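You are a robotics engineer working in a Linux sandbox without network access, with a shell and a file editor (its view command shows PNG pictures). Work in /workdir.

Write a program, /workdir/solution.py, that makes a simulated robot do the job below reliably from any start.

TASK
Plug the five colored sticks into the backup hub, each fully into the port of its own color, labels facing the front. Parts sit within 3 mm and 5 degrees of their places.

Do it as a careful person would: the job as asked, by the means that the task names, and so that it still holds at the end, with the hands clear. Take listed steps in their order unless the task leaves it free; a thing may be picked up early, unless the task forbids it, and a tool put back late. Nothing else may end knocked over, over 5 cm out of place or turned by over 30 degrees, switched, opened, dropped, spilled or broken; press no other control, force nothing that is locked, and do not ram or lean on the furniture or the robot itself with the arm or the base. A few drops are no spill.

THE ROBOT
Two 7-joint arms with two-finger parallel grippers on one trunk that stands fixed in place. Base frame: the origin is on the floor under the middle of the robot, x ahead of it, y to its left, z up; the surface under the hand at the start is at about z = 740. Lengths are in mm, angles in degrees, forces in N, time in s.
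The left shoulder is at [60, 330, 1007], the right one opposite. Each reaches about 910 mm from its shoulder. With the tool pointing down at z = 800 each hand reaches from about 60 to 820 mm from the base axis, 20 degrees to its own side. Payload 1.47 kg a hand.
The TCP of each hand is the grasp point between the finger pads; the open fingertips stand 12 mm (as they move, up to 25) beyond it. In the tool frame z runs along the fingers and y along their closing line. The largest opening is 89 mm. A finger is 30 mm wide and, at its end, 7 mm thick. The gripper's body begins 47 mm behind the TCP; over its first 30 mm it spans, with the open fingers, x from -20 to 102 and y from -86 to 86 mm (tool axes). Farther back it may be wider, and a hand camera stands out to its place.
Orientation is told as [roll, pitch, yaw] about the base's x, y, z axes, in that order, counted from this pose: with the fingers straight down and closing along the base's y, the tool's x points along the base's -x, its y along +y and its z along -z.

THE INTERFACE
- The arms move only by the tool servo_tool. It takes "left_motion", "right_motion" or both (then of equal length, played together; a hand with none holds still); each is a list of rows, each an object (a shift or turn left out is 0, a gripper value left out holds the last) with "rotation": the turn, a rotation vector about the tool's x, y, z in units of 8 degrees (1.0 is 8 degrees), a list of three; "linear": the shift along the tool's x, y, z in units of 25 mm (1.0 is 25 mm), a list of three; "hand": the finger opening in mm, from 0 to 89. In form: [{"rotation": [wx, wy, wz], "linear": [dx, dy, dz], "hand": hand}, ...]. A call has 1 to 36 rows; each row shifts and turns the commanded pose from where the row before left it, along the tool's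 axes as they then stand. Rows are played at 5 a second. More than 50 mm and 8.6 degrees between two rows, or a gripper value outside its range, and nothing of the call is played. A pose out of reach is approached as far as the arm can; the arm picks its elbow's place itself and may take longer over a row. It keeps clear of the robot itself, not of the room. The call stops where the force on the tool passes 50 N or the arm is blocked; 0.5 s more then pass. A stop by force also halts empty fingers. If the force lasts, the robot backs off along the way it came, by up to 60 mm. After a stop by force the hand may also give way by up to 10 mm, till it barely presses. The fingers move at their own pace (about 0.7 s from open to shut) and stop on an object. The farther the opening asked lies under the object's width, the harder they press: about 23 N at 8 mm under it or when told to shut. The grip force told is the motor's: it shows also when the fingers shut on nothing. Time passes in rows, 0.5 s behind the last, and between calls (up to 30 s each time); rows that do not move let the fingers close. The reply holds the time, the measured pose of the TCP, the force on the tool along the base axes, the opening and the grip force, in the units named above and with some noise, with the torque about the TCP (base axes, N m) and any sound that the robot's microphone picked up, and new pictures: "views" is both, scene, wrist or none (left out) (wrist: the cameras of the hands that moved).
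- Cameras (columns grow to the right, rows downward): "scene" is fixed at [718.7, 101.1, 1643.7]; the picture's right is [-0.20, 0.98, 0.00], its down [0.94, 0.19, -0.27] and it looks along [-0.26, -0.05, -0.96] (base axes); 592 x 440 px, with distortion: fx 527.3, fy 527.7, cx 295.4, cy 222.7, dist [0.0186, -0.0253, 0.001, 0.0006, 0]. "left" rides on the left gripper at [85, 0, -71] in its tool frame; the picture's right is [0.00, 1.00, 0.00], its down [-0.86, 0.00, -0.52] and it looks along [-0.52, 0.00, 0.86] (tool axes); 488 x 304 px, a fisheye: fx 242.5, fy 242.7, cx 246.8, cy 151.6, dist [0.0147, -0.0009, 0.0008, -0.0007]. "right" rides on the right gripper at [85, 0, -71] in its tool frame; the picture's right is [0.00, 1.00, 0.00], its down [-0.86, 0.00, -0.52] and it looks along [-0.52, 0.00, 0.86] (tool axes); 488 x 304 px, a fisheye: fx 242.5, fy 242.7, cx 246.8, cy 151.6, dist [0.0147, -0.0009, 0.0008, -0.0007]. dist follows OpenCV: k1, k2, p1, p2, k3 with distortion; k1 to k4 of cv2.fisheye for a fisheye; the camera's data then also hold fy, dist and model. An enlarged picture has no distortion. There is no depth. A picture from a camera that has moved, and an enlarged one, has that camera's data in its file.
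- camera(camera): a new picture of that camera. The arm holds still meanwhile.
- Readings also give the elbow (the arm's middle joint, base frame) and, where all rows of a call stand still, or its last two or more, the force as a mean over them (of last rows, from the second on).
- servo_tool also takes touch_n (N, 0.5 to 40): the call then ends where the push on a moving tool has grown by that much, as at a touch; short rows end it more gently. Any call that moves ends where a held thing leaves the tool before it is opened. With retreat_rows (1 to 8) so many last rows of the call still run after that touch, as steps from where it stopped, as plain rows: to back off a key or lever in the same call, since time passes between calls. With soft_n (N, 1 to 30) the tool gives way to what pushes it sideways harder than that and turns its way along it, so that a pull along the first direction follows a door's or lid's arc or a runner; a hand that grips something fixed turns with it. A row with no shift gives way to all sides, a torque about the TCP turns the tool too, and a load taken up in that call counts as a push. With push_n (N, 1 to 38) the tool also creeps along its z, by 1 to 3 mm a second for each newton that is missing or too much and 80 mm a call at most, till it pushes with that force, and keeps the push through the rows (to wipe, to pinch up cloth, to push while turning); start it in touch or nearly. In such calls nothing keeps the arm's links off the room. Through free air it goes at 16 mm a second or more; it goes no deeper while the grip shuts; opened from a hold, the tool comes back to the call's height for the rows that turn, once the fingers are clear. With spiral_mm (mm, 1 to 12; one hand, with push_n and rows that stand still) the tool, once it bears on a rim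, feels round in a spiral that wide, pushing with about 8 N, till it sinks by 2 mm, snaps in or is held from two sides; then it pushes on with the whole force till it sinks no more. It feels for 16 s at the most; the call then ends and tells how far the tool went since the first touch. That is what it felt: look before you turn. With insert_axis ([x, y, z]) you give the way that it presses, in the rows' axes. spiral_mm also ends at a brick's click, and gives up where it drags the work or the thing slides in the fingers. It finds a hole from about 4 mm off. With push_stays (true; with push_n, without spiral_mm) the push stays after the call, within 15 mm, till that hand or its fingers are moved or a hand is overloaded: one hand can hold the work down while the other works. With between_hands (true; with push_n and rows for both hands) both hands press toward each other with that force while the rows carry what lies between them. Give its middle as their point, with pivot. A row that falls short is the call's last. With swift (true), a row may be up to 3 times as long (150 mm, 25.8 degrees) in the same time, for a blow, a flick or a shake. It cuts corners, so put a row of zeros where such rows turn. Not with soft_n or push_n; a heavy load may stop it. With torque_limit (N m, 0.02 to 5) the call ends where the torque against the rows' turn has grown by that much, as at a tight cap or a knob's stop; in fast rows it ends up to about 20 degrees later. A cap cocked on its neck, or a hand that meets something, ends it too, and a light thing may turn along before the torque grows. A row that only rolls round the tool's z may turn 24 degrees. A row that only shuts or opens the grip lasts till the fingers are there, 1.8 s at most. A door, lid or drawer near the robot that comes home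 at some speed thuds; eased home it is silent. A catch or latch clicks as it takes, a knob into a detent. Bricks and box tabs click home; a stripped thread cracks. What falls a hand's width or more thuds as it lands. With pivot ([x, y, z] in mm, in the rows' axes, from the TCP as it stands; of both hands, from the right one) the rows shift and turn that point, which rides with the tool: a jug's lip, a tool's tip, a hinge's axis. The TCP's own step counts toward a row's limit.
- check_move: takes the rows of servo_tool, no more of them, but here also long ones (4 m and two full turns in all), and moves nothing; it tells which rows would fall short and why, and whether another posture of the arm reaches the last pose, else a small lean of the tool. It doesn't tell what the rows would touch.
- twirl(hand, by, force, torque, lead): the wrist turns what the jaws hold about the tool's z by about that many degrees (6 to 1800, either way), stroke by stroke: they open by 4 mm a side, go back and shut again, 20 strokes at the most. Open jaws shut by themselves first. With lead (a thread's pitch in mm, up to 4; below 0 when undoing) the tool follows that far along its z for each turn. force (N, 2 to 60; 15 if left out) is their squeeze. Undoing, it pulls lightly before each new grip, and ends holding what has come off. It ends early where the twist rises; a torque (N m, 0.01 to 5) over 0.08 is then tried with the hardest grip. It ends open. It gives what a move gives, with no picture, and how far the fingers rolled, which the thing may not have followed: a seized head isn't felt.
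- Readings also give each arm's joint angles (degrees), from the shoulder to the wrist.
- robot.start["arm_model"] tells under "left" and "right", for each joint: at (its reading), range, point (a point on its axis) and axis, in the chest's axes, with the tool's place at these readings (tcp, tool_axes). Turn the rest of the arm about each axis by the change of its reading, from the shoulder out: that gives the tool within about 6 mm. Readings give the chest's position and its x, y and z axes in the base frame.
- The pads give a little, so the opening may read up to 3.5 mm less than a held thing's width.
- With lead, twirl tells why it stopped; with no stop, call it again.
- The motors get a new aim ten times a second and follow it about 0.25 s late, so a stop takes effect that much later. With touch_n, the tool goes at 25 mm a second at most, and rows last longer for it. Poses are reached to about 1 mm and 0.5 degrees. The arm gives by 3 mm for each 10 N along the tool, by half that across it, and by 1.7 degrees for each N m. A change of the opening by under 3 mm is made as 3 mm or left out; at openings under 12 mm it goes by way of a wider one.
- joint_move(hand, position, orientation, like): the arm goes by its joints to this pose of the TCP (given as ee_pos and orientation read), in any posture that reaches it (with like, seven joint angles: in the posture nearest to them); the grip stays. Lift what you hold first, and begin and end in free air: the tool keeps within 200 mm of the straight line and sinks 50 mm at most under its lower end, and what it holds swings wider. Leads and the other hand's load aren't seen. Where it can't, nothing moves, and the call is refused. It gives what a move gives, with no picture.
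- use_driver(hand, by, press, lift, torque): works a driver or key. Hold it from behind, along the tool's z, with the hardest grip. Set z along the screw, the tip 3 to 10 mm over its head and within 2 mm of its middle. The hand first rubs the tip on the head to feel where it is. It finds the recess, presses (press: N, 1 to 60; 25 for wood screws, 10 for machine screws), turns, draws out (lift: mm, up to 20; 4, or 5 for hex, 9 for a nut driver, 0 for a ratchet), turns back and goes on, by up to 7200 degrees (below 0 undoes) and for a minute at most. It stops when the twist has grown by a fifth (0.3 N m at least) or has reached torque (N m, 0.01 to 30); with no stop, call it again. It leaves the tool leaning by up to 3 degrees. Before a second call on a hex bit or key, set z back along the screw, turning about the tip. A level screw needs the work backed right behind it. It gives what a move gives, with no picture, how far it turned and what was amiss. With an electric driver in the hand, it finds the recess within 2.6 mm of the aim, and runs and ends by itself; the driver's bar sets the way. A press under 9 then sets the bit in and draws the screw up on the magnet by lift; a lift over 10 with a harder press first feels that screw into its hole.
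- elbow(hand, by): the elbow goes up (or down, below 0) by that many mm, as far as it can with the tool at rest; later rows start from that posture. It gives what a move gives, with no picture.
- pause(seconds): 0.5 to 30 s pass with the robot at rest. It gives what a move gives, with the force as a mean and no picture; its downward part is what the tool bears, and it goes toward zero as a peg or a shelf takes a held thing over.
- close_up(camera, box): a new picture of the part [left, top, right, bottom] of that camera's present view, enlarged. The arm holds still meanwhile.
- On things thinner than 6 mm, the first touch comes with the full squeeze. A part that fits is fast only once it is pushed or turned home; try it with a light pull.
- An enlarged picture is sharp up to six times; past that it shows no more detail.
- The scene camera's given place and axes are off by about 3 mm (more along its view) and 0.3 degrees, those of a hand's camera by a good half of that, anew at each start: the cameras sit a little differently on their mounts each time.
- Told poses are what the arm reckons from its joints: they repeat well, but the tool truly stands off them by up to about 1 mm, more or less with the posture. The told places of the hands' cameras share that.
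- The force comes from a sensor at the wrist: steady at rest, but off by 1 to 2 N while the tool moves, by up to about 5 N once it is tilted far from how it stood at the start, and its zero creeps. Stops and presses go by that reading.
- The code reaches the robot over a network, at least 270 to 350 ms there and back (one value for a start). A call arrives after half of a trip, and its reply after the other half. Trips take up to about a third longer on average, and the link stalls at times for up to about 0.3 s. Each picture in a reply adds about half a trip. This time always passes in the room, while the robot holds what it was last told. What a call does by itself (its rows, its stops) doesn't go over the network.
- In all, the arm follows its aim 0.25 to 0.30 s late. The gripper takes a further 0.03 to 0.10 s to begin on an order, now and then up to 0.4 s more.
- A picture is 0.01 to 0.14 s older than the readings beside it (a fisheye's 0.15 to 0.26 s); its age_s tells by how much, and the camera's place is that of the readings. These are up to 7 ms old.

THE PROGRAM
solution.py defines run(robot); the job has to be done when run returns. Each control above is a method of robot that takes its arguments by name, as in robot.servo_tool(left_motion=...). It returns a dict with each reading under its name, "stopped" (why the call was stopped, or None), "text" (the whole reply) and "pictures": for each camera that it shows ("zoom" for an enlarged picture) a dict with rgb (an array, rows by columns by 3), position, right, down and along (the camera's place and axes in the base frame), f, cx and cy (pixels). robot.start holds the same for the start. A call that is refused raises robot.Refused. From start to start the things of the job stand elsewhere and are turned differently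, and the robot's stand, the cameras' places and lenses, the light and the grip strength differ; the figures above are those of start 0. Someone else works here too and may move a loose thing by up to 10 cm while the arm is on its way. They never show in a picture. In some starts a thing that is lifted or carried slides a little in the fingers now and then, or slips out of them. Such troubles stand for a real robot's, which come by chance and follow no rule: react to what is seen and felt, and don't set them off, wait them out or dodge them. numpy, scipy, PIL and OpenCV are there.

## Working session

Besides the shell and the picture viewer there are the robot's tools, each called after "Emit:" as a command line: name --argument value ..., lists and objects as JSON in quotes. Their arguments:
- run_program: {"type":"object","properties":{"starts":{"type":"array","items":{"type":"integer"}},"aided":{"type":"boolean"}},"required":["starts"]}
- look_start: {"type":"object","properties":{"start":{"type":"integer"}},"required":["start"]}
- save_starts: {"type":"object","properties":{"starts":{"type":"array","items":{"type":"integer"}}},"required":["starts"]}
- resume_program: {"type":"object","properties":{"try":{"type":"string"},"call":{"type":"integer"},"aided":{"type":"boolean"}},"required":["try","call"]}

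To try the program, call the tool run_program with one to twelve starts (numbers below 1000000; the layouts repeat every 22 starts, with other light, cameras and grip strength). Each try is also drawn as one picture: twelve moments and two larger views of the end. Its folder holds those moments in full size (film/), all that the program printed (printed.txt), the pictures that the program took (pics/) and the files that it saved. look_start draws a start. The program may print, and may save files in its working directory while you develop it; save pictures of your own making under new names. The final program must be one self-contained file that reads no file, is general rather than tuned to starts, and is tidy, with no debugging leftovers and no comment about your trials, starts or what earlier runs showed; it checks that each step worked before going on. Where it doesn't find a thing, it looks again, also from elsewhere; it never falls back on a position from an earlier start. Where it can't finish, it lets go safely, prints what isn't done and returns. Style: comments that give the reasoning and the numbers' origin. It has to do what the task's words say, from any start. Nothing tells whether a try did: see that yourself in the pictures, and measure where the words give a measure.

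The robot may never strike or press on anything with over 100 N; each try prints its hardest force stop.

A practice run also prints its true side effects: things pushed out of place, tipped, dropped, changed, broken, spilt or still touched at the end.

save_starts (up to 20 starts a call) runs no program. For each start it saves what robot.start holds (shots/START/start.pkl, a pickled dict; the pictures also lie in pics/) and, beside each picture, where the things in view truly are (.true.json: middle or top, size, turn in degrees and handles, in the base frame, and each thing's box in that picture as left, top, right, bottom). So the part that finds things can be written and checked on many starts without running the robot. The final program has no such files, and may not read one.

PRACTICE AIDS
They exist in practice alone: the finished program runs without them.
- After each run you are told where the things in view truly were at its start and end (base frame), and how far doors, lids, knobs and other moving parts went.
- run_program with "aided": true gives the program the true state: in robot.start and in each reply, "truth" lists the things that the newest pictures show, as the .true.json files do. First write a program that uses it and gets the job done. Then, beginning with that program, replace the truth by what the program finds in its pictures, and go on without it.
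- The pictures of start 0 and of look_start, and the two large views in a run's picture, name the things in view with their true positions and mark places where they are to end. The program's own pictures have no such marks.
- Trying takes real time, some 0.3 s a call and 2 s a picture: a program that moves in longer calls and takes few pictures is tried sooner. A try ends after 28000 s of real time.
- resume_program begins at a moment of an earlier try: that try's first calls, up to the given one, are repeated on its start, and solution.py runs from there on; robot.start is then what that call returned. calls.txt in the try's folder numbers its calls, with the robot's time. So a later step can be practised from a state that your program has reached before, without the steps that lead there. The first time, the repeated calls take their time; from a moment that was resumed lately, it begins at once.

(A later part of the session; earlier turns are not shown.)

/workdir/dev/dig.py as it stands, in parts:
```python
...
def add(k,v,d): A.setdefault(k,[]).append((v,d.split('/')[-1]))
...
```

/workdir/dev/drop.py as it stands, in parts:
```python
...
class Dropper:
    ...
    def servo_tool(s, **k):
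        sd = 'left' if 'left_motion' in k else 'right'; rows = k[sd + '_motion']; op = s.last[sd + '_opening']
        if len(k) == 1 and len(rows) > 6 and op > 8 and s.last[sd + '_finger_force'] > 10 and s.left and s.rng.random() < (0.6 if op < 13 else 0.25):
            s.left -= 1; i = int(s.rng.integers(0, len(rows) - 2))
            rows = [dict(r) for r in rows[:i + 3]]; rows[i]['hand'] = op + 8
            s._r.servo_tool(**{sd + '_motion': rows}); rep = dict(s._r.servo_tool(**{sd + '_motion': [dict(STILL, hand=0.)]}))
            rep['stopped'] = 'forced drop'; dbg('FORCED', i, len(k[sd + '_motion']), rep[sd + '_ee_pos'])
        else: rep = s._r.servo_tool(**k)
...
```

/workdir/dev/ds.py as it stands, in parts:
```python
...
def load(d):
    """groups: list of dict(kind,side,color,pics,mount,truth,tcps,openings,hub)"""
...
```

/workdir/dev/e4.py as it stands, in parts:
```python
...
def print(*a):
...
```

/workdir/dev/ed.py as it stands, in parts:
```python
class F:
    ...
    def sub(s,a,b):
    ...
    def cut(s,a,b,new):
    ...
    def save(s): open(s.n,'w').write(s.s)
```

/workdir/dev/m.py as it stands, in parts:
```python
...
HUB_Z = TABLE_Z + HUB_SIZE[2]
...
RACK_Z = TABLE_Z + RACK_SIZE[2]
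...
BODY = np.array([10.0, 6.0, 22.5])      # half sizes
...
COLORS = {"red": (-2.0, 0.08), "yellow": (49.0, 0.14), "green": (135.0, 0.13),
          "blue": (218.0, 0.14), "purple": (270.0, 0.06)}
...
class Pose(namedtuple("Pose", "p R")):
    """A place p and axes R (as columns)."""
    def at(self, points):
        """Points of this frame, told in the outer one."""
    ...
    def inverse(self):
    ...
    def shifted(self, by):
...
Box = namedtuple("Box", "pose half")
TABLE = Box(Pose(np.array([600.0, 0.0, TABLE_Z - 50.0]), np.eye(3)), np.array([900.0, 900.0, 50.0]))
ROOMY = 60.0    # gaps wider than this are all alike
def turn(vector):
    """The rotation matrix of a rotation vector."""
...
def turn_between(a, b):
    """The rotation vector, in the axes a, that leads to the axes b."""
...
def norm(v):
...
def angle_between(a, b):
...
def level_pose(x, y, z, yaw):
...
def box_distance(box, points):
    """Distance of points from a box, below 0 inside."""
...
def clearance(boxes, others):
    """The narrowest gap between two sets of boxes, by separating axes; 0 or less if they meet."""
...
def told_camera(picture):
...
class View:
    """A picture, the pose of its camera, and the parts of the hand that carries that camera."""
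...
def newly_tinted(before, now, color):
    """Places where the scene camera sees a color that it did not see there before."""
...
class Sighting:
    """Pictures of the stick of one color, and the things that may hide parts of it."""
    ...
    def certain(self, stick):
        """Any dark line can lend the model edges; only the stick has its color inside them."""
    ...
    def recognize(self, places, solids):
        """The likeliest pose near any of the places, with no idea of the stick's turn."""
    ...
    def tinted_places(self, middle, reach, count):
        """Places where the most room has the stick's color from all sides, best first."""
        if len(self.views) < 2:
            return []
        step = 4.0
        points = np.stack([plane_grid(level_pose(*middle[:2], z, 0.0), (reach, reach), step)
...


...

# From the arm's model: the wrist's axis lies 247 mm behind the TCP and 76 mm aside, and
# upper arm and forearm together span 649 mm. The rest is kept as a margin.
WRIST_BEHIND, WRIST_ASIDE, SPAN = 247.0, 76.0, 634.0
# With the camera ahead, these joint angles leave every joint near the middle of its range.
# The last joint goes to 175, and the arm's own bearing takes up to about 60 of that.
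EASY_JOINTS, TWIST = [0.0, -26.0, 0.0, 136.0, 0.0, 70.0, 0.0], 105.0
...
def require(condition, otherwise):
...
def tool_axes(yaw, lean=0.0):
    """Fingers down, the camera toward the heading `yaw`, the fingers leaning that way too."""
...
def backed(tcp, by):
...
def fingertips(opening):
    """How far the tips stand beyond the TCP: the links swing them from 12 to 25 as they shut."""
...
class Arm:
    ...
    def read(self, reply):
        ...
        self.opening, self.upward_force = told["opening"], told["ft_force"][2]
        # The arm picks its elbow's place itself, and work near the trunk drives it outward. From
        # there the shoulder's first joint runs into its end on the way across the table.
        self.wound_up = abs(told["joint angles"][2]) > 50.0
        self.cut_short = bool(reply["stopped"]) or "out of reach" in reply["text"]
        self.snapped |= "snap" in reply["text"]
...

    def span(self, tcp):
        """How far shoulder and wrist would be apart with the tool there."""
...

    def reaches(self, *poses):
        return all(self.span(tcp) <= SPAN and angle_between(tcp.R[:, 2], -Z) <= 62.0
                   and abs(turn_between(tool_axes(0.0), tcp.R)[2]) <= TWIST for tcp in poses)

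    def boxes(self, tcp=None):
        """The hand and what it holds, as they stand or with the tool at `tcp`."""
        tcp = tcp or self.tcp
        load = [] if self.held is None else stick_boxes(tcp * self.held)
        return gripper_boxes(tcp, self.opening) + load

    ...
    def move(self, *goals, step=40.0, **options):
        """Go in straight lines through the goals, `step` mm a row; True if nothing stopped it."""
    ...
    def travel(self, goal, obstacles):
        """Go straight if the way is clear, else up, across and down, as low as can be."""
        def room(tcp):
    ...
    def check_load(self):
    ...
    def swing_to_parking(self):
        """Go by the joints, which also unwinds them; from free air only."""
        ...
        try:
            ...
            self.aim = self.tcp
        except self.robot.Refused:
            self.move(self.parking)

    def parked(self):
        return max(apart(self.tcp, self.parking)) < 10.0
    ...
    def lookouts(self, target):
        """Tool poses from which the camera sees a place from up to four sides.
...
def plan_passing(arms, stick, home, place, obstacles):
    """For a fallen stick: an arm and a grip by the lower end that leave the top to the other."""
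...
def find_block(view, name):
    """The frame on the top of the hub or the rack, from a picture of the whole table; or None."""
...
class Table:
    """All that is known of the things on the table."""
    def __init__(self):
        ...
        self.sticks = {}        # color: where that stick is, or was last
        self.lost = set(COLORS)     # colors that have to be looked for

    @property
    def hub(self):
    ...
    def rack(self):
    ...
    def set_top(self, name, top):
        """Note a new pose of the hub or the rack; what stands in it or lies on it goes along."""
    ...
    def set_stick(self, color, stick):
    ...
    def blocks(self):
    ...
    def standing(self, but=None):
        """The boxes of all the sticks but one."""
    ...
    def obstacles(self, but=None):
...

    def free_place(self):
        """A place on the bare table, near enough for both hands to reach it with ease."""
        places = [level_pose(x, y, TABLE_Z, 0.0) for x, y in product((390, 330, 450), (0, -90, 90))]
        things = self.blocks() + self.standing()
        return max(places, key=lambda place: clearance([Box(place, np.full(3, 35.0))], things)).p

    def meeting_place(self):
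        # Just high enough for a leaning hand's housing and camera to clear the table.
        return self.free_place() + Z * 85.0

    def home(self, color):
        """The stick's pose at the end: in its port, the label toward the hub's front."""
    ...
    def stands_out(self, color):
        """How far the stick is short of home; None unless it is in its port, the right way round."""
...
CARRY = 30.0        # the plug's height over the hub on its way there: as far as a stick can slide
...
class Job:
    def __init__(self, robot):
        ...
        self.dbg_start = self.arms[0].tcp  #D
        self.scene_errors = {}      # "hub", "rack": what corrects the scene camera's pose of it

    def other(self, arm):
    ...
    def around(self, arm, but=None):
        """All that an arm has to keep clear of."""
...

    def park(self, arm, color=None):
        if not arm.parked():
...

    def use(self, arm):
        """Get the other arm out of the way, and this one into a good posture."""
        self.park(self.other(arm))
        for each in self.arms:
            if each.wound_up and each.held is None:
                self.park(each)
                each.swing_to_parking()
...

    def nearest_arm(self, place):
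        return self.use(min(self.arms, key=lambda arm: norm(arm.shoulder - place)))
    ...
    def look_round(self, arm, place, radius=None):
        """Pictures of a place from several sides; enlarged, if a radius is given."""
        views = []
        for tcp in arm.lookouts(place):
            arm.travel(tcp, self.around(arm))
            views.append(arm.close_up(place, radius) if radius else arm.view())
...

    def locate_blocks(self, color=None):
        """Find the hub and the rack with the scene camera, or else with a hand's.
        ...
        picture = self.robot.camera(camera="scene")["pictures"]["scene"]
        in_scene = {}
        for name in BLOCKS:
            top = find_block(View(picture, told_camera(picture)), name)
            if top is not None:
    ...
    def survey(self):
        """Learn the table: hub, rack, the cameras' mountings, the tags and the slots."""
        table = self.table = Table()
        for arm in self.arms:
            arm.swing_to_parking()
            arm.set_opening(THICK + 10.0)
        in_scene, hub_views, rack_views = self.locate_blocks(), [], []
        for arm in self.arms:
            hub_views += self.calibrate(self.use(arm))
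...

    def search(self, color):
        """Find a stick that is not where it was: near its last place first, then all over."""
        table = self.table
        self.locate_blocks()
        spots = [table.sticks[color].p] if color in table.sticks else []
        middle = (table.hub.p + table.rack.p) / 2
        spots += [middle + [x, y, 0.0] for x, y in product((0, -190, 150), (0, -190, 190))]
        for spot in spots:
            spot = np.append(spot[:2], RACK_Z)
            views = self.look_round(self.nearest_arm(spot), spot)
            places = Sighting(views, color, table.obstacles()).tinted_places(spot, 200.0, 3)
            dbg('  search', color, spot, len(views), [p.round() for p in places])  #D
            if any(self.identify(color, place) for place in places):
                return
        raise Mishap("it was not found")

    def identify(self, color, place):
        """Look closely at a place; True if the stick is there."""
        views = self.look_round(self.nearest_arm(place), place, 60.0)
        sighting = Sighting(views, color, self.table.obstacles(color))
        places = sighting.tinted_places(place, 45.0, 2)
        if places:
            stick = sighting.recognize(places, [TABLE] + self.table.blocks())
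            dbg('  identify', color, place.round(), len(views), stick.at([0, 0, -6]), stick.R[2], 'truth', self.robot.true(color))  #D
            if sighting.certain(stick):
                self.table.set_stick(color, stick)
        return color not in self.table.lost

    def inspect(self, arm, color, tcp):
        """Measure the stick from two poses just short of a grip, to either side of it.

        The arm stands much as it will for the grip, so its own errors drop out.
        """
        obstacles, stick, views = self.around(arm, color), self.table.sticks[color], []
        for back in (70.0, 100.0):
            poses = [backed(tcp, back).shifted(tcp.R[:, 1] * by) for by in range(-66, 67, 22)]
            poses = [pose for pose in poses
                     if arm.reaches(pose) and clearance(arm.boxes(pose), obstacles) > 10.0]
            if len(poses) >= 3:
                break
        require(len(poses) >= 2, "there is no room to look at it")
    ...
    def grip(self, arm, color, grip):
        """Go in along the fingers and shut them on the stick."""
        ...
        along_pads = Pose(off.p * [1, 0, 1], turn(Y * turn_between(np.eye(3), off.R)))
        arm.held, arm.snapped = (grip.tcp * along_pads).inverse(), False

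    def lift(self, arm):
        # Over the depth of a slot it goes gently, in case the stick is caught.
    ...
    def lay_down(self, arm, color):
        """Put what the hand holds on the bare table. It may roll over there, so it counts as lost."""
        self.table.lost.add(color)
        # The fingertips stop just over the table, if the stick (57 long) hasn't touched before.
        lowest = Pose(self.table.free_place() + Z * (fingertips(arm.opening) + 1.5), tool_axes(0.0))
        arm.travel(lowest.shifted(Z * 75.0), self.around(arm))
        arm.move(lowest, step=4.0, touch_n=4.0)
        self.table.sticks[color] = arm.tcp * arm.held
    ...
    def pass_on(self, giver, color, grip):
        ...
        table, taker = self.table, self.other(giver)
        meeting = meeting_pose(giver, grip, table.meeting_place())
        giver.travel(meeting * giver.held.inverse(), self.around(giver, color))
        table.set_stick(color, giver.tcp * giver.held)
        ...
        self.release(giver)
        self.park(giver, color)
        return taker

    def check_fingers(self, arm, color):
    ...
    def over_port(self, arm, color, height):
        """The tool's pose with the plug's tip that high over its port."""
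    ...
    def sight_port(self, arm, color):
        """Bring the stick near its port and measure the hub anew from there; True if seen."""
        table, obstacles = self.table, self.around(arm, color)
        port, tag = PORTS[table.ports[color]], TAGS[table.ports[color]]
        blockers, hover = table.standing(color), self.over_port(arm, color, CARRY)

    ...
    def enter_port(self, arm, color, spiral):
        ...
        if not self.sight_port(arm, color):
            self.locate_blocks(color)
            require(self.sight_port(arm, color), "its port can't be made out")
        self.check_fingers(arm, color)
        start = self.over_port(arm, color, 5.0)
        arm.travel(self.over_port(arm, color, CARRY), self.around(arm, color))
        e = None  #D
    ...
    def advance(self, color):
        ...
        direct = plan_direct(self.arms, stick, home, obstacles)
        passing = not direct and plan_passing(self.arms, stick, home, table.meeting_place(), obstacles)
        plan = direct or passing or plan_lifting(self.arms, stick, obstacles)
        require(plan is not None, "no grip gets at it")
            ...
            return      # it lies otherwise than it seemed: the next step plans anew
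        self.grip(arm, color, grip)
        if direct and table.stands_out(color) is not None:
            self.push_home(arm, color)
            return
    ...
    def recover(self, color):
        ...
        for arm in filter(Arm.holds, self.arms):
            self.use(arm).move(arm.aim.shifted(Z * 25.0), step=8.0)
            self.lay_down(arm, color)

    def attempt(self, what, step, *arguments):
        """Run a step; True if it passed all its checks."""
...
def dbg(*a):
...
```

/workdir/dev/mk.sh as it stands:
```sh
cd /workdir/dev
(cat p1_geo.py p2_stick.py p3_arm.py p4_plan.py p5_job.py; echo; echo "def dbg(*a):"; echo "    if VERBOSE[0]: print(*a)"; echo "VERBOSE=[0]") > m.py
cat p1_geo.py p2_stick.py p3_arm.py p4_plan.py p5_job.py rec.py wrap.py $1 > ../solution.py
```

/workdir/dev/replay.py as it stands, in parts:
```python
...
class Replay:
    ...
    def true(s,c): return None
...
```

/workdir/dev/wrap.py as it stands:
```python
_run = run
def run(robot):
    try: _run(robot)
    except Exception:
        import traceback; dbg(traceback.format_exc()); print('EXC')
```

```bash
cd /workdir/dev; python3 - <<'E'
from ed import F
f=F('p3_arm.py')
f.sub('''# From the arm's model: the wrist's axis lies 247 mm behind the TCP and 76 mm aside, and
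# upper arm and forearm together span 649 mm. The rest is kept as a margin.
WRIST_BEHIND, WRIST_ASIDE, SPAN = 247.0, 76.0, 634.0
''','''# From the arm's model: the wrist's axis lies 247 mm behind the TCP and 76 mm aside. Upper arm
# and forearm together span about 100 mm folded and 649 stretched; the rest is kept as a margin.
WRIST_BEHIND, WRIST_ASIDE, LEAST_SPAN, MOST_SPAN = 247.0, 76.0, 150.0, 634.0
''')
f.sub('''        # The arm picks its elbow's place itself, and work near the trunk drives it outward. From
        # there the shoulder's first joint runs into its end on the way across the table.
        self.wound_up = abs(told["joint angles"][2]) > 50.0
''','''        # The arm picks its elbow's place itself, and work near the trunk drives it outward. From
        # there the shoulder's first joint would run into its end on the way across the table.
        self.wound_up = max(abs(told["joint angles"][k]) for k in (0, 2)) > 55.0
''')
f.cut('''    def reaches(self, *poses):''','''    def boxes(self''','''    def reaches(self, *poses):
        """Whether the arm gets to all the poses, with its wrist well ahead of the trunk."""
        return all(LEAST_SPAN <= self.span(tcp) <= MOST_SPAN
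                   and backed(tcp, WRIST_BEHIND).p[0] >= self.shoulder[0] + 40.0
                   and angle_between(tcp.R[:, 2], -Z) <= 62.0
                   and abs(turn_between(tool_axes(0.0), tcp.R)[2]) <= TWIST for tcp in poses)

''')
f.sub('''        except self.robot.Refused:
            self.move(self.parking)
''','''        except self.robot.Refused:
            self.move(self.parking)
        self.check_load()
''')
f.save()

f=F('p5_job.py')
f.sub('''        self.lost = set(COLORS)     # colors that have to be looked for
''','''        self.lost = set(COLORS)     # colors whose sticks are in a hand, or have to be looked for
''')
f.sub('''    def free_place(self):
''','''    def taken(self, place, but):
        """Whether one of the other sticks is, or last was, at that place."""
        return any(box_distance(Box(stick, BODY), place) < 3.0
                   for color, stick in self.sticks.items() if color != but)

    def free_place(self, color):
''').sub('''self.blocks() + self.standing()
''','''self.blocks() + self.standing(color)
''').sub('''    def meeting_place(self):''','''    def meeting_place(self, color):''').sub("return self.free_place() + Z * 85.0","return self.free_place(color) + Z * 85.0")
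f.sub('''        self.scene_errors = {}      # "hub", "rack": what corrects the scene camera's pose of it
''','''        self.first_scene = None     # the scene camera's view before anything was moved
        self.scene_errors = {}      # "hub", "rack": what corrects the scene camera's pose of it
''')
f.cut('''    def park(self, arm, color=None):''','''    def nearest_arm''','''    def park(self, arm):
        if arm.parked():
            return
        try:
            arm.travel(arm.parking, self.around(arm))
        except Mishap:
            arm.check_load()
            # Stuck at a joint's end, the arm still gets away by its joints, but that takes room.
            require(clearance(arm.boxes(), self.around(arm)) >= ROOMY, "the arm is stuck")
            arm.swing_to_parking()

    def use(self, arm):
        """Get the other arm out of the way, and both into a good posture."""
        self.park(self.other(arm))
        for each in self.arms:
            if each.wound_up:
                self.park(each)
                each.swing_to_parking()
        return arm

''')
f.sub('''        views = []
        for tcp in arm.lookouts(place):
''','''        views, lookouts = [], arm.lookouts(place)
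        require(len(lookouts) >= 2, "the place is out of reach")
        for tcp in lookouts:
''')
f.cut('''    def locate_blocks(self, color=None):''','''        in_scene = {}''','''    def scene(self):
        """The scene camera's view, with the arms out of its way."""
        for arm in self.arms:
            self.park(arm)
        picture = self.robot.camera(camera="scene")["pictures"]["scene"]
        return View(picture, told_camera(picture))

    def locate_blocks(self, scene):
        """Find the hub and the rack in the scene camera's view, or else with a hand's camera.

        Returns the scene camera's own findings.
        """
''')
f.sub("find_block(View(picture, told_camera(picture)), name)","find_block(scene, name)")
f.sub('''        in_scene, hub_views, rack_views = self.locate_blocks(), [], []
''','''        self.first_scene = self.scene()
        in_scene, hub_views, rack_views = self.locate_blocks(self.first_scene), [], []
''')
f.cut('''    def search(self, color):''','''    def inspect(self''','''    def search(self, color):
        """Find a stick that is not where it was.

        First where its color has newly appeared, then near its last place, then all over.
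        """
        table, scene = self.table, self.scene()
        self.locate_blocks(scene)
        looks = [(self.identify, place) for place in newly_tinted(self.first_scene, scene, color)]
        looks.append((self.scan, table.sticks[color].p))
        middle = (table.hub.p + table.rack.p) / 2
        looks += [(self.scan, middle + [x, y, 0.0])
                  for x, y in product((0, 150, -190), (0, -190, 190))]
        dbg('  scene', color, [p.round() for l, p in looks if l == self.identify], 'truth', self.robot.true(color))  #D
        for look, place in looks:
            if color in table.lost:
                self.attempt(f"Looking for the {color} stick", look, color, place)
        require(color not in table.lost, "it was not found")

    def scan(self, color, spot):
        """Look over a stretch of the table, and then closely at whatever has the stick's color."""
        spot = np.append(spot[:2], RACK_Z)
        views = self.look_round(self.nearest_arm(spot), spot)
        places = Sighting(views, color, self.table.obstacles()).tinted_places(spot, 200.0, 3)
        dbg('  search', color, spot, len(views), [p.round() for p in places])  #D
        for place in places:
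            if color in self.table.lost:
                self.identify(color, place)

    def identify(self, color, place):
        """Look closely at a place, and note the stick's pose if it is there."""
        table = self.table
        views = self.look_round(self.nearest_arm(place), place, 60.0)
        sighting = Sighting(views, color, table.obstacles())
        places = sighting.tinted_places(place, 45.0, 2)
        if places:
            stick = sighting.recognize(places, [TABLE] + table.blocks())
            dbg('  identify', color, place.round(), len(views), stick.at([0, 0, -6]), stick.R[2], 'truth', self.robot.true(color))  #D
            # Where it mirrors the rack's wood, purple passes for red and green for yellow.
            if sighting.certain(stick) and not table.taken(stick.p, color):
                table.set_stick(color, stick)

''')
f.sub('''        table = self.table
        self.locate_blocks()
        views = []
''','''        table = self.table
        self.locate_blocks(self.scene())
        views = []
''')
f.sub('''        arm.held, arm.snapped = (grip.tcp * along_pads).inverse(), False
''','''        arm.held, arm.snapped = (grip.tcp * along_pads).inverse(), False
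        self.table.lost.add(color)
''')
f.sub('''        self.table.lost.add(color)
        # The fingertips stop just over the table, if the stick (57 long) hasn't touched before.
        lowest = Pose(self.table.free_place() + Z * (fingertips(arm.opening) + 1.5), tool_axes(0.0))
''','''        # The fingertips stop just over the table, if the stick (57 long) hasn't touched before.
        place = self.table.free_place(color)
        lowest = Pose(place + Z * (fingertips(arm.opening) + 1.5), tool_axes(0.0))
''')
f.sub('''Put what the hand holds on the bare table. It may roll over there, so it counts as lost.''','''Put what the hand holds on the bare table. It may roll over there, so it stays lost.''')
f.sub("table.meeting_place())\n        giver.travel(meeting * giver.held.inverse(), self.around(giver, color))","table.meeting_place(color))\n        giver.travel(meeting * giver.held.inverse(), self.around(giver))")
f.sub('''        self.park(giver, color)
        return taker
''','''        return self.use(taker)
''')
f.sub("table, obstacles = self.table, self.around(arm, color)","table, obstacles = self.table, self.around(arm)")
f.sub("blockers, hover = table.standing(color),","blockers, hover = table.standing(),")
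f.sub("            self.locate_blocks(color)\n","            self.locate_blocks(self.scene())\n")
f.sub("arm.travel(self.over_port(arm, color, CARRY), self.around(arm, color))","arm.travel(self.over_port(arm, color, CARRY), self.around(arm))")
f.sub('''        passing = not direct and plan_passing(self.arms, stick, home, table.meeting_place(), obstacles)
''','''        meeting = table.meeting_place(color)
        passing = not direct and plan_passing(self.arms, stick, home, meeting, obstacles)
''')
f.sub('''        self.grip(arm, color, grip)
        if direct and table.stands_out(color) is not None:
''','''        in_port = direct and table.stands_out(color) is not None
        self.grip(arm, color, grip)
        if in_port:
''')
f.sub('''            self.use(arm).move(arm.aim.shifted(Z * 25.0), step=8.0)
            self.lay_down(arm, color)
''','''            self.park(self.other(arm))
            arm.move(arm.aim.shifted(Z * 25.0), step=8.0)
            self.lay_down(self.use(arm), color)
''')
f.save()
f=F('p2_stick.py')
f.sub('''        if len(self.views) < 2:
            return []
''','')
f.save()
E
sed -i 's/^SALT = .*/SALT = 1/' drop.py; sh mk.sh drop.py; python3 -m pyflakes m.py 2>/dev/null; python3 -c "import m"; cat dig.py; cat t15.py | head -60
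```

```text
import sys,glob,re,numpy as np
np.set_printoptions(precision=2,suppress=True,linewidth=200)
num=lambda l:[float(x) for x in re.findall(r'-?\d+\.?\d*(?:e-?\d+)?',l)]
A={}
def add(k,v,d): A.setdefault(k,[]).append((v,d.split('/')[-1]))
for d in sorted(sum((glob.glob('../runs/%s_*'%p) for p in sys.argv[1:]),[])):
    na=0
    for l in open(d+'/log.txt'):
        w=l.split(); n=num(l)
        if not w: continue
        if w[0]=='block': add('block '+w[1],n[-1],d)
        elif w[0]=='located' and n[0]>0: add('located dist '+w[1],n[0],d); add('located angle',n[1],d)
        elif w[0]=='cal': add('cal marks',n[-1],d)
        elif w[0]=='mount': add('mount err',n[-1],d)
        elif w[0]=='rack': add('rack score',n[4],d)
        elif w[0]=='assign': k='slots' if na%2==0 else 'tags'; na+=1; add(k+' min',min(n[5:10]),d); add(k+' other',n[10],d)
        elif w[0]=='certain': add('cert n',n[0],d); add('cert sup',n[1],d); add('cert col',n[2],d); add('flip lead',n[3]-max(n[4:]),d)
        elif w[0]=='fingers': add('slide',n[0],d); add('slide sup',n[2],d)
        elif w[0]=='SEAT': add('seat depth',n[0],d); add('seat x',n[1],d); add('seat y',n[2],d); add('snapped',w[-1]=='True',d)
        elif w[0]=='pressed' and w[-1]=='True': add('snap force',n[0],d)
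        elif w[0]=='port': add('port marks',n[0],d); add('port d',np.hypot(n[1],n[2]),d); add('port err',n[4],d); add('port tint',n[5],d)
        elif w[0]=='over': add('over z',n[2],d); add('over xy',np.hypot(n[0],n[1]),d)
        elif w[0]=='SPIRAL': add('spiral',np.hypot(n[1],n[2]),d)
        elif w[0]=='inspect': add('inspect d',np.linalg.norm(n[3:6]),d); add('inspect dz',n[5],d); add('inspect rot',np.linalg.norm(n[6:9]),d)
        elif w[0] in('NOT','NO','REPLAN','REFUSED','Traceback') or (w[0]=='STOP' and 'sank' not in l and 'held thing' not in l): print(d.split('/')[-1],l[:190].strip())
for k,v in A.items():
    x=np.array([a for a,_ in v],float); print('%-18s n %3d  min %.2f (%s) p5 %.2f med %.2f p95 %.2f max %.2f (%s)'%(k,len(x),x.min(),v[x.argmin()][1].replace('start',''),*np.percentile(x,[5,50,95]),x.max(),v[x.argmax()][1].replace('start','')))
from t11 import *
rng=np.random.default_rng(0); r=res[0]; 
for hx in (540,590):
  J=job_for(*r); d=np.array([hx-590,0,0]); J.set_top('hub',J.hub.shifted(d)); J.set_top('rack',J.rack.shifted(d)); c=r[1]
  for roll,z in ((0,6),(180,6),(90,10),(-90,10)):
    out=[]
    for yaw in range(0,360,30):
        S=Pose(J.free_place()+Z*z,turn(Z*yaw)@turn(X*90)@turn(Z*roll)); J.sticks[c]=S
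        p=plan_passing(J.arms,S,J.home(c),J.meeting_place(),J.obstacles(c))
        out.append('NONE' if not p else '%s%.0f'%(p[0].side[0],p[1].cost+0.4*angle_between((S*p[1].tcp).R[:,2],-Z)))
    print(hx,J.meeting_place(),roll,*out)
```

```bash
cd /workdir/dev; cat > t28.py <<'E'
import pickle,sys,time,numpy as np
from m import *
class Rb: start=pickle.load(open('../shots/0/start.pkl','rb'))
def world(hx,hy):
    arms=[Arm(Rb,'left'),Arm(Rb,'right')]
    for a in arms: a.tcp=a.aim=a.parking; a.opening=22.
    T=Table(); T.set_top('hub',level_pose(hx,hy,HUB_Z,0)); T.set_top('rack',level_pose(hx+145,hy,RACK_Z,0))
    T.ports={c:i for i,c in enumerate(COLORS)}
    for c in COLORS: T.set_stick(c,T.home(c))
    return arms,T
if __name__=='__main__':
  for hx,hy,c in ((540,-100,'red'),(540,100,'purple'),(590,100,'green'),(590,-100,'red')):
    arms,T=world(hx,hy)
    for roll,z in ((0,6),(180,6),(90,10),(-90,10)):
        out=[]
        for yaw in range(0,360,30):
            S=Pose(T.free_place(c)+Z*z,turn(Z*yaw)@turn(X*90)@turn(Z*roll)); T.sticks[c]=S
            p=plan_passing(arms,S,T.home(c),T.meeting_place(c),T.obstacles(c))
            out.append('NONE' if not p else '%s%.0f'%(p[0].side[0],p[1].cost+0.4*angle_between((S*p[1].tcp).R[:,2],-Z)))
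        print(hx,hy,T.meeting_place(c),roll,*out,flush=True)
  arms,T=world(590,0)
  for x in range(300,960,60):
    print(x,*['%d'%len(min(arms,key=lambda a:norm(a.shoulder-[x,y,750])).lookouts(np.array([x,y,750.]))) for y in range(0,700,50)])
E
python3 t28.py
```

```text
540 -100 [390.   0. 825.] 0 l9 l9 l9 l9 l9 l9 l9 l9 l9 l9 l9 l9
540 -100 [390.   0. 825.] 180 l9 l9 l9 l9 l9 l9 l9 l9 l9 l9 l9 l9
540 -100 [390.   0. 825.] 90 l3 l3 l3 l3 l3 l3 l3 l3 l3 l3 l3 l3
540 -100 [390.   0. 825.] -90 l3 l3 l3 l3 l3 l3 l3 l3 l3 l3 l3 l3
540 100 [390.   0. 825.] 0 r9 r9 r9 r9 r9 r9 r9 r9 r9 r9 r9 r9
540 100 [390.   0. 825.] 180 l9 l9 l9 l9 l9 l9 l9 l9 l9 l9 l9 l9
540 100 [390.   0. 825.] 90 r3 r3 r3 r3 r3 r3 r3 r3 r3 r3 r3 r3
540 100 [390.   0. 825.] -90 r3 r3 r3 r3 r3 r3 r3 r3 r3 r3 r3 r3
590 100 [390.   0. 825.] 0 l9 l9 l9 l9 l9 l9 l9 l9 l9 l9 l9 l9
590 100 [390.   0. 825.] 180 l9 l9 l9 l9 l9 l9 l9 l9 l9 l9 l9 l9
590 100 [390.   0. 825.] 90 l3 l3 l3 l3 l3 l3 l3 l3 l3 l3 l3 l3
590 100 [390.   0. 825.] -90 l3 l3 l3 l3 l3 l3 l3 l3 l3 l3 l3 l3
590 -100 [390.   0. 825.] 0 l9 l9 l9 l9 l9 l9 l9 l9 l9 l9 l9 l9
590 -100 [390.   0. 825.] 180 l9 l9 l9 l9 l9 l9 l9 l9 l9 l9 l9 l9
590 -100 [390.   0. 825.] 90 l3 l3 l3 l3 l3 l3 l3 l3 l3 l3 l3 l3
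590 -100 [390.   0. 825.] -90 l3 l3 l3 l3 l3 l3 l3 l3 l3 l3 l3 l3
300 4 4 4 3 2 2 2 2 2 2 2 4 4 4
360 4 4 4 4 3 3 3 3 3 3 3 4 4 4
420 4 4 4 4 4 3 3 3 3 3 4 4 4 4
480 4 4 4 4 4 4 4 4 4 4 4 4 4 4
540 4 4 4 4 4 4 4 4 4 4 4 4 4 4
600 4 4 4 4 4 4 4 4 4 4 4 4 4 4
660 4 4 4 4 4 4 4 4 4 4 4 4 4 4
720 4 4 4 4 4 4 4 4 4 4 4 4 4 4
780 3 4 4 4 4 4 4 4 4 4 4 4 4 3
840 4 4 3 3 3 4 4 4 4 3 3 3 4 4
900 3 3 4 4 4 3 3 3 3 4 4 4 4 3
```

```bash
cd /workdir/dev; sed -i 's/(0.6 if op < 13 else 0.25)/(0.3 if op < 13 else 0.2)/' drop.py; sh mk.sh drop.py
```

```text
(no output)
```

Emit:
run_program --starts '[3,7,22,23,24,26,27,28,30,31,32,33]' --aided true

```text
start 3: the program ran to its end; ended at 543 s after 235 calls; force stops 0; side effects: none; picture: runs/018_start3/film.png
truly, at the start (base frame, mm): first quarter stick middle [737.0, 96.0, 781.0], turned -3.0 degrees; second quarter stick middle [727.0, -72.0, 781.0], turned 177.0 degrees; third quarter stick middle [741.0, 180.0, 781.0], turned 177.0 degrees; fourth quarter stick middle [732.0, 12.0, 781.0], turned -3.0 degrees; tax key stick middle [734.0, 54.0, 781.0], turned 177.0 degrees; backup hub middle [590.0, 50.0, 758.0], turned 90.0 degrees; old white stick middle [730.0, -30.0, 781.0], turned -3.0 degrees; old black stick middle [739.0, 138.0, 781.0], turned -3.0 degrees; stick rack middle [734.0, 54.0, 752.0], turned 87.0 degrees
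truly, at the end (base frame, mm): first quarter stick middle [584.0, -38.0, 793.0], turned -91.0 degrees; second quarter stick middle [584.0, 6.0, 793.0], turned -90.0 degrees; third quarter stick middle [584.0, 50.0, 794.0], turned -90.0 degrees; fourth quarter stick middle [407.0, -369.0, 746.0], turned -148.0 degrees; tax key stick middle [584.0, 138.0, 794.0], turned -90.0 degrees; backup hub middle [590.0, 50.0, 758.0], turned 90.0 degrees; old black stick middle [739.0, 138.0, 781.0], turned -3.0 degrees
The blue stick: the left hand did not get to its place
The blue stick: it slipped out of the fingers
Looking for the blue stick: it slipped out of the fingers
Looking for the blue stick: it slipped out of the fingers
Looking for the blue stick: it slipped out of the fingers
Looking for the blue stick: it slipped out of the fingers
Looking for the blue stick: it slipped out of the fingers
Looking for the blue stick: it slipped out of the fingers
Looking for the blue stick: it slipped out of the fingers
Looking for the blue stick: it slipped out of the fingers
The blue stick: it was not found
The last look: it slipped out of the fingers
The blue stick: it slipped out of the fingers
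The last look: it slipped out of the fingers
The blue stick: it slipped out of the fingers
The last look: it slipped out of the fingers
Not done: these sticks were not seen home in their ports: blue

start 7: the program ran to its end; ended at 811 s after 350 calls; force stops 0; side effects: none; picture: runs/018_start7/film.png
truly, at the start (base frame, mm): first quarter stick middle [741.0, -63.0, 781.0], turned 0.0 degrees; second quarter stick middle [741.0, -231.0, 781.0], turned 180.0 degrees; third quarter stick middle [741.0, 21.0, 781.0], turned 180.0 degrees; fourth quarter stick middle [741.0, -147.0, 781.0], turned 0.0 degrees; tax key stick middle [741.0, -105.0, 781.0], turned 180.0 degrees; backup hub middle [590.0, -100.0, 758.0], turned 90.0 degrees
truly, at the end (base frame, mm): first quarter stick middle [584.0, -188.0, 794.0], turned -90.0 degrees; second quarter stick middle [584.0, -144.0, 794.0], turned -90.0 degrees; third quarter stick middle [584.0, -100.0, 794.0], turned -90.0 degrees; fourth quarter stick middle [584.0, -56.0, 794.0], turned -90.0 degrees; tax key stick middle [584.0, -12.0, 794.0], turned -90.0 degrees; backup hub middle [590.0, -100.0, 758.0], turned 90.0 degrees; old white stick middle [741.0, -189.0, 781.0], turned 0.0 degrees
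The red stick: it slipped out of the fingers
The red stick: it slipped out of the fingers
The green stick: it slipped out of the fingers
The green stick: no grip gets at it
All five sticks sit home in their ports, with their labels to the front.

start 22: the program ran to its end; ended at 772 s after 346 calls; force stops 0; side effects: none; picture: runs/018_start22/film.png
truly, at the start (base frame, mm): first quarter stick middle [730.0, 92.0, 781.0], turned 0.0 degrees; second quarter stick middle [730.0, -76.0, 781.0], turned 180.0 degrees; third quarter stick middle [730.0, 176.0, 781.0], turned 180.0 degrees; fourth quarter stick middle [730.0, 8.0, 781.0], turned 0.0 degrees; tax key stick middle [730.0, 50.0, 781.0], turned 180.0 degrees; backup hub middle [590.0, 50.0, 758.0], turned 90.0 degrees; old black stick middle [730.0, 134.0, 781.0], turned 0.0 degrees
truly, at the end (base frame, mm): first quarter stick middle [584.0, -38.0, 794.0], turned -90.0 degrees; second quarter stick middle [584.0, 6.0, 794.0], turned -90.0 degrees; third quarter stick middle [584.0, 50.0, 794.0], turned -89.0 degrees; fourth quarter stick middle [584.0, 94.0, 794.0], turned -90.0 degrees; tax key stick middle [584.0, 138.0, 794.0], turned -90.0 degrees; backup hub middle [590.0, 50.0, 758.0], turned 90.0 degrees; old black stick middle [730.0, 134.0, 781.0], turned 0.0 degrees
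The yellow stick: it slipped out of the fingers
The green stick: it slipped out of the fingers
The green stick: it slipped out of the fingers
The green stick: it slipped out of the fingers
All five sticks sit home in their ports, with their labels to the front.

start 23: the program ran to its end; ended at 558 s after 265 calls; force stops 0; side effects: none; picture: runs/018_start23/film.png
truly, at the start (base frame, mm): first quarter stick middle [738.0, 141.0, 781.0], turned -1.0 degrees; second quarter stick middle [733.0, -27.0, 781.0], turned 179.0 degrees; third quarter stick middle [740.0, 225.0, 781.0], turned 179.0 degrees; fourth quarter stick middle [736.0, 57.0, 781.0], turned -1.0 degrees; tax key stick middle [737.0, 99.0, 781.0], turned 179.0 degrees; backup hub middle [590.0, 100.0, 758.0], turned 90.0 degrees; old white stick middle [734.0, 15.0, 781.0], turned -1.0 degrees; old black stick middle [739.0, 183.0, 781.0], turned -1.0 degrees; stick rack middle [737.0, 99.0, 752.0], turned 89.0 degrees
truly, at the end (base frame, mm): first quarter stick middle [584.0, 12.0, 794.0], turned -90.0 degrees; second quarter stick middle [584.0, 56.0, 794.0], turned -90.0 degrees; third quarter stick middle [584.0, 100.0, 794.0], turned -90.0 degrees; fourth quarter stick middle [584.0, 144.0, 794.0], turned -91.0 degrees; tax key stick middle [584.0, 188.0, 794.0], turned -90.0 degrees; backup hub middle [590.0, 100.0, 758.0], turned 90.0 degrees; old black stick middle [739.0, 183.0, 781.0], turned -1.0 degrees
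The yellow stick: it slipped out of the fingers
The yellow stick: it slipped out of the fingers
All five sticks sit home in their ports, with their labels to the front.

start 24: the program ran to its end; ended at 784 s after 345 calls; force stops 0; side effects: none; picture: runs/018_start24/film.png
truly, at the start (base frame, mm): first quarter stick middle [687.0, 96.0, 781.0], turned 1.0 degrees; second quarter stick middle [689.0, -72.0, 781.0], turned -179.0 degrees; third quarter stick middle [686.0, 180.0, 781.0], turned -179.0 degrees; fourth quarter stick middle [688.0, 12.0, 781.0], turned 1.0 degrees; tax key stick middle [687.0, 54.0, 781.0], turned -179.0 degrees; backup hub middle [540.0, 50.0, 758.0], turned 90.0 degrees; old black stick middle [686.0, 138.0, 781.0], turned 1.0 degrees; stick rack middle [687.0, 54.0, 752.0], turned 91.0 degrees; old white stick middle [688.0, -30.0, 781.0], turned 1.0 degrees
truly, at the end (base frame, mm): first quarter stick middle [534.0, -38.0, 794.0], turned -90.0 degrees; second quarter stick middle [534.0, 6.0, 794.0], turned -90.0 degrees; third quarter stick middle [534.0, 50.0, 794.0], turned -90.0 degrees; fourth quarter stick middle [534.0, 94.0, 794.0], turned -90.0 degrees; tax key stick middle [534.0, 138.0, 794.0], turned -90.0 degrees; backup hub middle [540.0, 50.0, 758.0], turned 90.0 degrees; old black stick middle [686.0, 138.0, 781.0], turned 1.0 degrees
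The red stick: it slipped out of the fingers
The green stick: it slipped out of the fingers
The green stick: the fingers did not shut on it
The green stick: it slipped out of the fingers
All five sticks sit home in their ports, with their labels to the front.

start 26: the program ran to its end; ended at 865 s after 400 calls; force stops 0; side effects: none; picture: runs/018_start26/film.png
truly, at the start (base frame, mm): first quarter stick middle [731.0, 90.0, 781.0], turned -1.0 degrees; second quarter stick middle [728.0, -78.0, 781.0], turned 179.0 degrees; third quarter stick middle [732.0, 174.0, 781.0], turned 179.0 degrees; fourth quarter stick middle [730.0, 6.0, 781.0], turned -1.0 degrees; tax key stick middle [730.0, 48.0, 781.0], turned 179.0 degrees; old black stick middle [732.0, 132.0, 781.0], turned -1.0 degrees; backup hub middle [590.0, 50.0, 758.0], turned 90.0 degrees; stick rack middle [730.0, 48.0, 752.0], turned 89.0 degrees; old white stick middle [729.0, -36.0, 781.0], turned -1.0 degrees
truly, at the end (base frame, mm): first quarter stick middle [584.0, -38.0, 794.0], turned -90.0 degrees; second quarter stick middle [584.0, 6.0, 794.0], turned -90.0 degrees; third quarter stick middle [583.0, 50.0, 794.0], turned -89.0 degrees; fourth quarter stick middle [583.0, 93.0, 794.0], turned -90.0 degrees; tax key stick middle [583.0, 138.0, 794.0], turned -89.0 degrees; backup hub middle [589.0, 50.0, 758.0], turned 90.0 degrees; old black stick middle [732.0, 137.0, 781.0], turned -1.0 degrees
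The red stick: it slipped out of the fingers
The yellow stick: the right hand did not get to its place
The green stick: it slipped out of the fingers
All five sticks sit home in their ports, with their labels to the front.

start 27: the program ran to its end; ended at 576 s after 270 calls; force stops 0; side effects: none; picture: runs/018_start27/film.png
truly, at the start (base frame, mm): first quarter stick middle [730.0, 142.0, 781.0], turned 0.0 degrees; second quarter stick middle [730.0, -26.0, 781.0], turned 180.0 degrees; third quarter stick middle [730.0, 226.0, 781.0], turned 180.0 degrees; fourth quarter stick middle [730.0, 58.0, 781.0], turned 0.0 degrees; tax key stick middle [730.0, 100.0, 781.0], turned 180.0 degrees; backup hub middle [590.0, 100.0, 758.0], turned 90.0 degrees; old black stick middle [730.0, 184.0, 781.0], turned 0.0 degrees; stick rack middle [730.0, 100.0, 752.0], turned 90.0 degrees; old white stick middle [730.0, 16.0, 781.0], turned 0.0 degrees
truly, at the end (base frame, mm): first quarter stick middle [584.0, 12.0, 794.0], turned -90.0 degrees; second quarter stick middle [584.0, 56.0, 794.0], turned -90.0 degrees; third quarter stick middle [584.0, 100.0, 794.0], turned -90.0 degrees; fourth quarter stick middle [584.0, 144.0, 794.0], turned -91.0 degrees; tax key stick middle [584.0, 188.0, 793.0], turned -90.0 degrees; backup hub middle [590.0, 100.0, 758.0], turned 90.0 degrees; old black stick middle [730.0, 184.0, 781.0], turned 0.0 degrees
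The red stick: it slipped out of the fingers
The purple stick: it slipped out of the fingers
All five sticks sit home in their ports, with their labels to the front.

start 28: the program ran to its end; ended at 724 s after 325 calls; force stops 0; side effects: none; picture: runs/018_start28/film.png
truly, at the start (base frame, mm): first quarter stick middle [683.0, -8.0, 781.0], turned 4.0 degrees; second quarter stick middle [694.0, -175.0, 781.0], turned -176.0 degrees; third quarter stick middle [677.0, 76.0, 781.0], turned -176.0 degrees; fourth quarter stick middle [689.0, -91.0, 781.0], turned 4.0 degrees; tax key stick middle [686.0, -50.0, 781.0], turned -176.0 degrees; backup hub middle [540.0, -50.0, 758.0], turned 90.0 degrees; old black stick middle [680.0, 34.0, 781.0], turned 4.0 degrees; old white stick middle [691.0, -133.0, 781.0], turned 4.0 degrees; stick rack middle [686.0, -50.0, 752.0], turned 94.0 degrees
truly, at the end (base frame, mm): first quarter stick middle [534.0, -138.0, 794.0], turned -90.0 degrees; second quarter stick middle [534.0, -94.0, 794.0], turned -90.0 degrees; third quarter stick middle [534.0, -50.0, 794.0], turned -90.0 degrees; fourth quarter stick middle [534.0, -6.0, 793.0], turned -90.0 degrees; tax key stick middle [534.0, 38.0, 794.0], turned -90.0 degrees; backup hub middle [540.0, -50.0, 758.0], turned 90.0 degrees; old white stick middle [692.0, -133.0, 781.0], turned 4.0 degrees
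The yellow stick: it slipped out of the fingers
The yellow stick: it slipped out of the fingers
The yellow stick: it slipped out of the fingers
All five sticks sit home in their ports, with their labels to the front.

start 30: the program ran to its end; ended at 723 s after 340 calls; force stops 0; side effects: none; picture: runs/018_start30/film.png
truly, at the start (base frame, mm): first quarter stick middle [680.0, -8.0, 781.0], turned 0.0 degrees; second quarter stick middle [680.0, -176.0, 781.0], turned 180.0 degrees; third quarter stick middle [680.0, 76.0, 781.0], turned 180.0 degrees; fourth quarter stick middle [680.0, -92.0, 781.0], turned 0.0 degrees; tax key stick middle [680.0, -50.0, 781.0], turned 180.0 degrees; backup hub middle [540.0, -50.0, 758.0], turned 90.0 degrees; old black stick middle [680.0, 34.0, 781.0], turned 0.0 degrees; old white stick middle [680.0, -134.0, 781.0], turned 0.0 degrees; stick rack middle [680.0, -50.0, 752.0], turned 90.0 degrees
truly, at the end (base frame, mm): first quarter stick middle [534.0, -138.0, 794.0], turned -90.0 degrees; second quarter stick middle [534.0, -94.0, 794.0], turned -90.0 degrees; third quarter stick middle [534.0, -50.0, 794.0], turned -90.0 degrees; fourth quarter stick middle [534.0, -6.0, 794.0], turned -90.0 degrees; tax key stick middle [534.0, 38.0, 794.0], turned -90.0 degrees; backup hub middle [540.0, -50.0, 758.0], turned 90.0 degrees; old white stick middle [680.0, -134.0, 781.0], turned 0.0 degrees
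The red stick: it slipped out of the fingers
The green stick: it slipped out of the fingers
The green stick: it slipped out of the fingers
The purple stick: it slipped out of the fingers
All five sticks sit home in their ports, with their labels to the front.

start 31: the program ran to its end; ended at 480 s after 229 calls; force stops 0; side effects: none; picture: runs/018_start31/film.png
truly, at the start (base frame, mm): first quarter stick middle [730.0, -58.0, 781.0], turned 0.0 degrees; second quarter stick middle [730.0, -226.0, 781.0], turned 180.0 degrees; third quarter stick middle [730.0, 26.0, 781.0], turned 180.0 degrees; fourth quarter stick middle [730.0, -142.0, 781.0], turned 0.0 degrees; tax key stick middle [730.0, -100.0, 781.0], turned 180.0 degrees; backup hub middle [590.0, -100.0, 758.0], turned 90.0 degrees; old white stick middle [730.0, -184.0, 781.0], turned 0.0 degrees
truly, at the end (base frame, mm): first quarter stick middle [584.0, -188.0, 794.0], turned -90.0 degrees; second quarter stick middle [584.0, -144.0, 794.0], turned -90.0 degrees; third quarter stick middle [584.0, -100.0, 794.0], turned -89.0 degrees; fourth quarter stick middle [584.0, -56.0, 794.0], turned -91.0 degrees; tax key stick middle [584.0, -12.0, 794.0], turned -90.0 degrees; backup hub middle [590.0, -100.0, 758.0], turned 90.0 degrees; old white stick middle [730.0, -184.0, 781.0], turned 0.0 degrees
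The yellow stick: it slipped out of the fingers
All five sticks sit home in their ports, with their labels to the front.

start 32: the program ran to its end; ended at 775 s after 339 calls; force stops 0; side effects: none; picture: runs/018_start32/film.png
truly, at the start (base frame, mm): first quarter stick middle [680.0, 42.0, 781.0], turned 0.0 degrees; second quarter stick middle [680.0, -126.0, 781.0], turned 180.0 degrees; third quarter stick middle [680.0, 126.0, 781.0], turned 180.0 degrees; fourth quarter stick middle [680.0, -42.0, 781.0], turned 0.0 degrees; tax key stick middle [680.0, 0.0, 781.0], turned 180.0 degrees; backup hub middle [540.0, 0.0, 758.0], turned 90.0 degrees; old white stick middle [680.0, -84.0, 781.0], turned 0.0 degrees; old black stick middle [680.0, 84.0, 781.0], turned 0.0 degrees; stick rack middle [680.0, 0.0, 752.0], turned 90.0 degrees
truly, at the end (base frame, mm): first quarter stick middle [534.0, -88.0, 794.0], turned -90.0 degrees; second quarter stick middle [534.0, -44.0, 794.0], turned -90.0 degrees; third quarter stick middle [534.0, 0.0, 793.0], turned -90.0 degrees; fourth quarter stick middle [534.0, 44.0, 794.0], turned -90.0 degrees; tax key stick middle [534.0, 88.0, 794.0], turned -90.0 degrees; old white stick middle [680.0, -84.0, 781.0], turned 0.0 degrees; old black stick middle [680.0, 84.0, 781.0], turned 0.0 degrees; backup hub middle [540.0, 0.0, 758.0], turned 90.0 degrees
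The blue stick: it slipped out of the fingers
The blue stick: the fingers did not shut on it
The blue stick: it slipped out of the fingers
The blue stick: it slipped out of the fingers
All five sticks sit home in their ports, with their labels to the front.

start 33: the program ran to its end; ended at 497 s after 233 calls; force stops 0; side effects: none; picture: runs/018_start33/film.png
truly, at the start (base frame, mm): first quarter stick middle [730.0, 42.0, 781.0], turned 0.0 degrees; second quarter stick middle [730.0, -126.0, 781.0], turned 180.0 degrees; third quarter stick middle [730.0, 126.0, 781.0], turned 180.0 degrees; fourth quarter stick middle [730.0, -42.0, 781.0], turned 0.0 degrees; tax key stick middle [730.0, 0.0, 781.0], turned 180.0 degrees; backup hub middle [590.0, 0.0, 758.0], turned 90.0 degrees; old black stick middle [730.0, 84.0, 781.0], turned 0.0 degrees; old white stick middle [730.0, -84.0, 781.0], turned 0.0 degrees; stick rack middle [730.0, 0.0, 752.0], turned 90.0 degrees
truly, at the end (base frame, mm): first quarter stick middle [584.0, -88.0, 793.0], turned -90.0 degrees; second quarter stick middle [584.0, -44.0, 794.0], turned -90.0 degrees; third quarter stick middle [584.0, 0.0, 793.0], turned -90.0 degrees; fourth quarter stick middle [584.0, 44.0, 793.0], turned -90.0 degrees; tax key stick middle [584.0, 88.0, 794.0], turned -90.0 degrees; backup hub middle [590.0, 0.0, 758.0], turned 90.0 degrees
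The purple stick: it slipped out of the fingers
All five sticks sit home in their ports, with their labels to the front.
```

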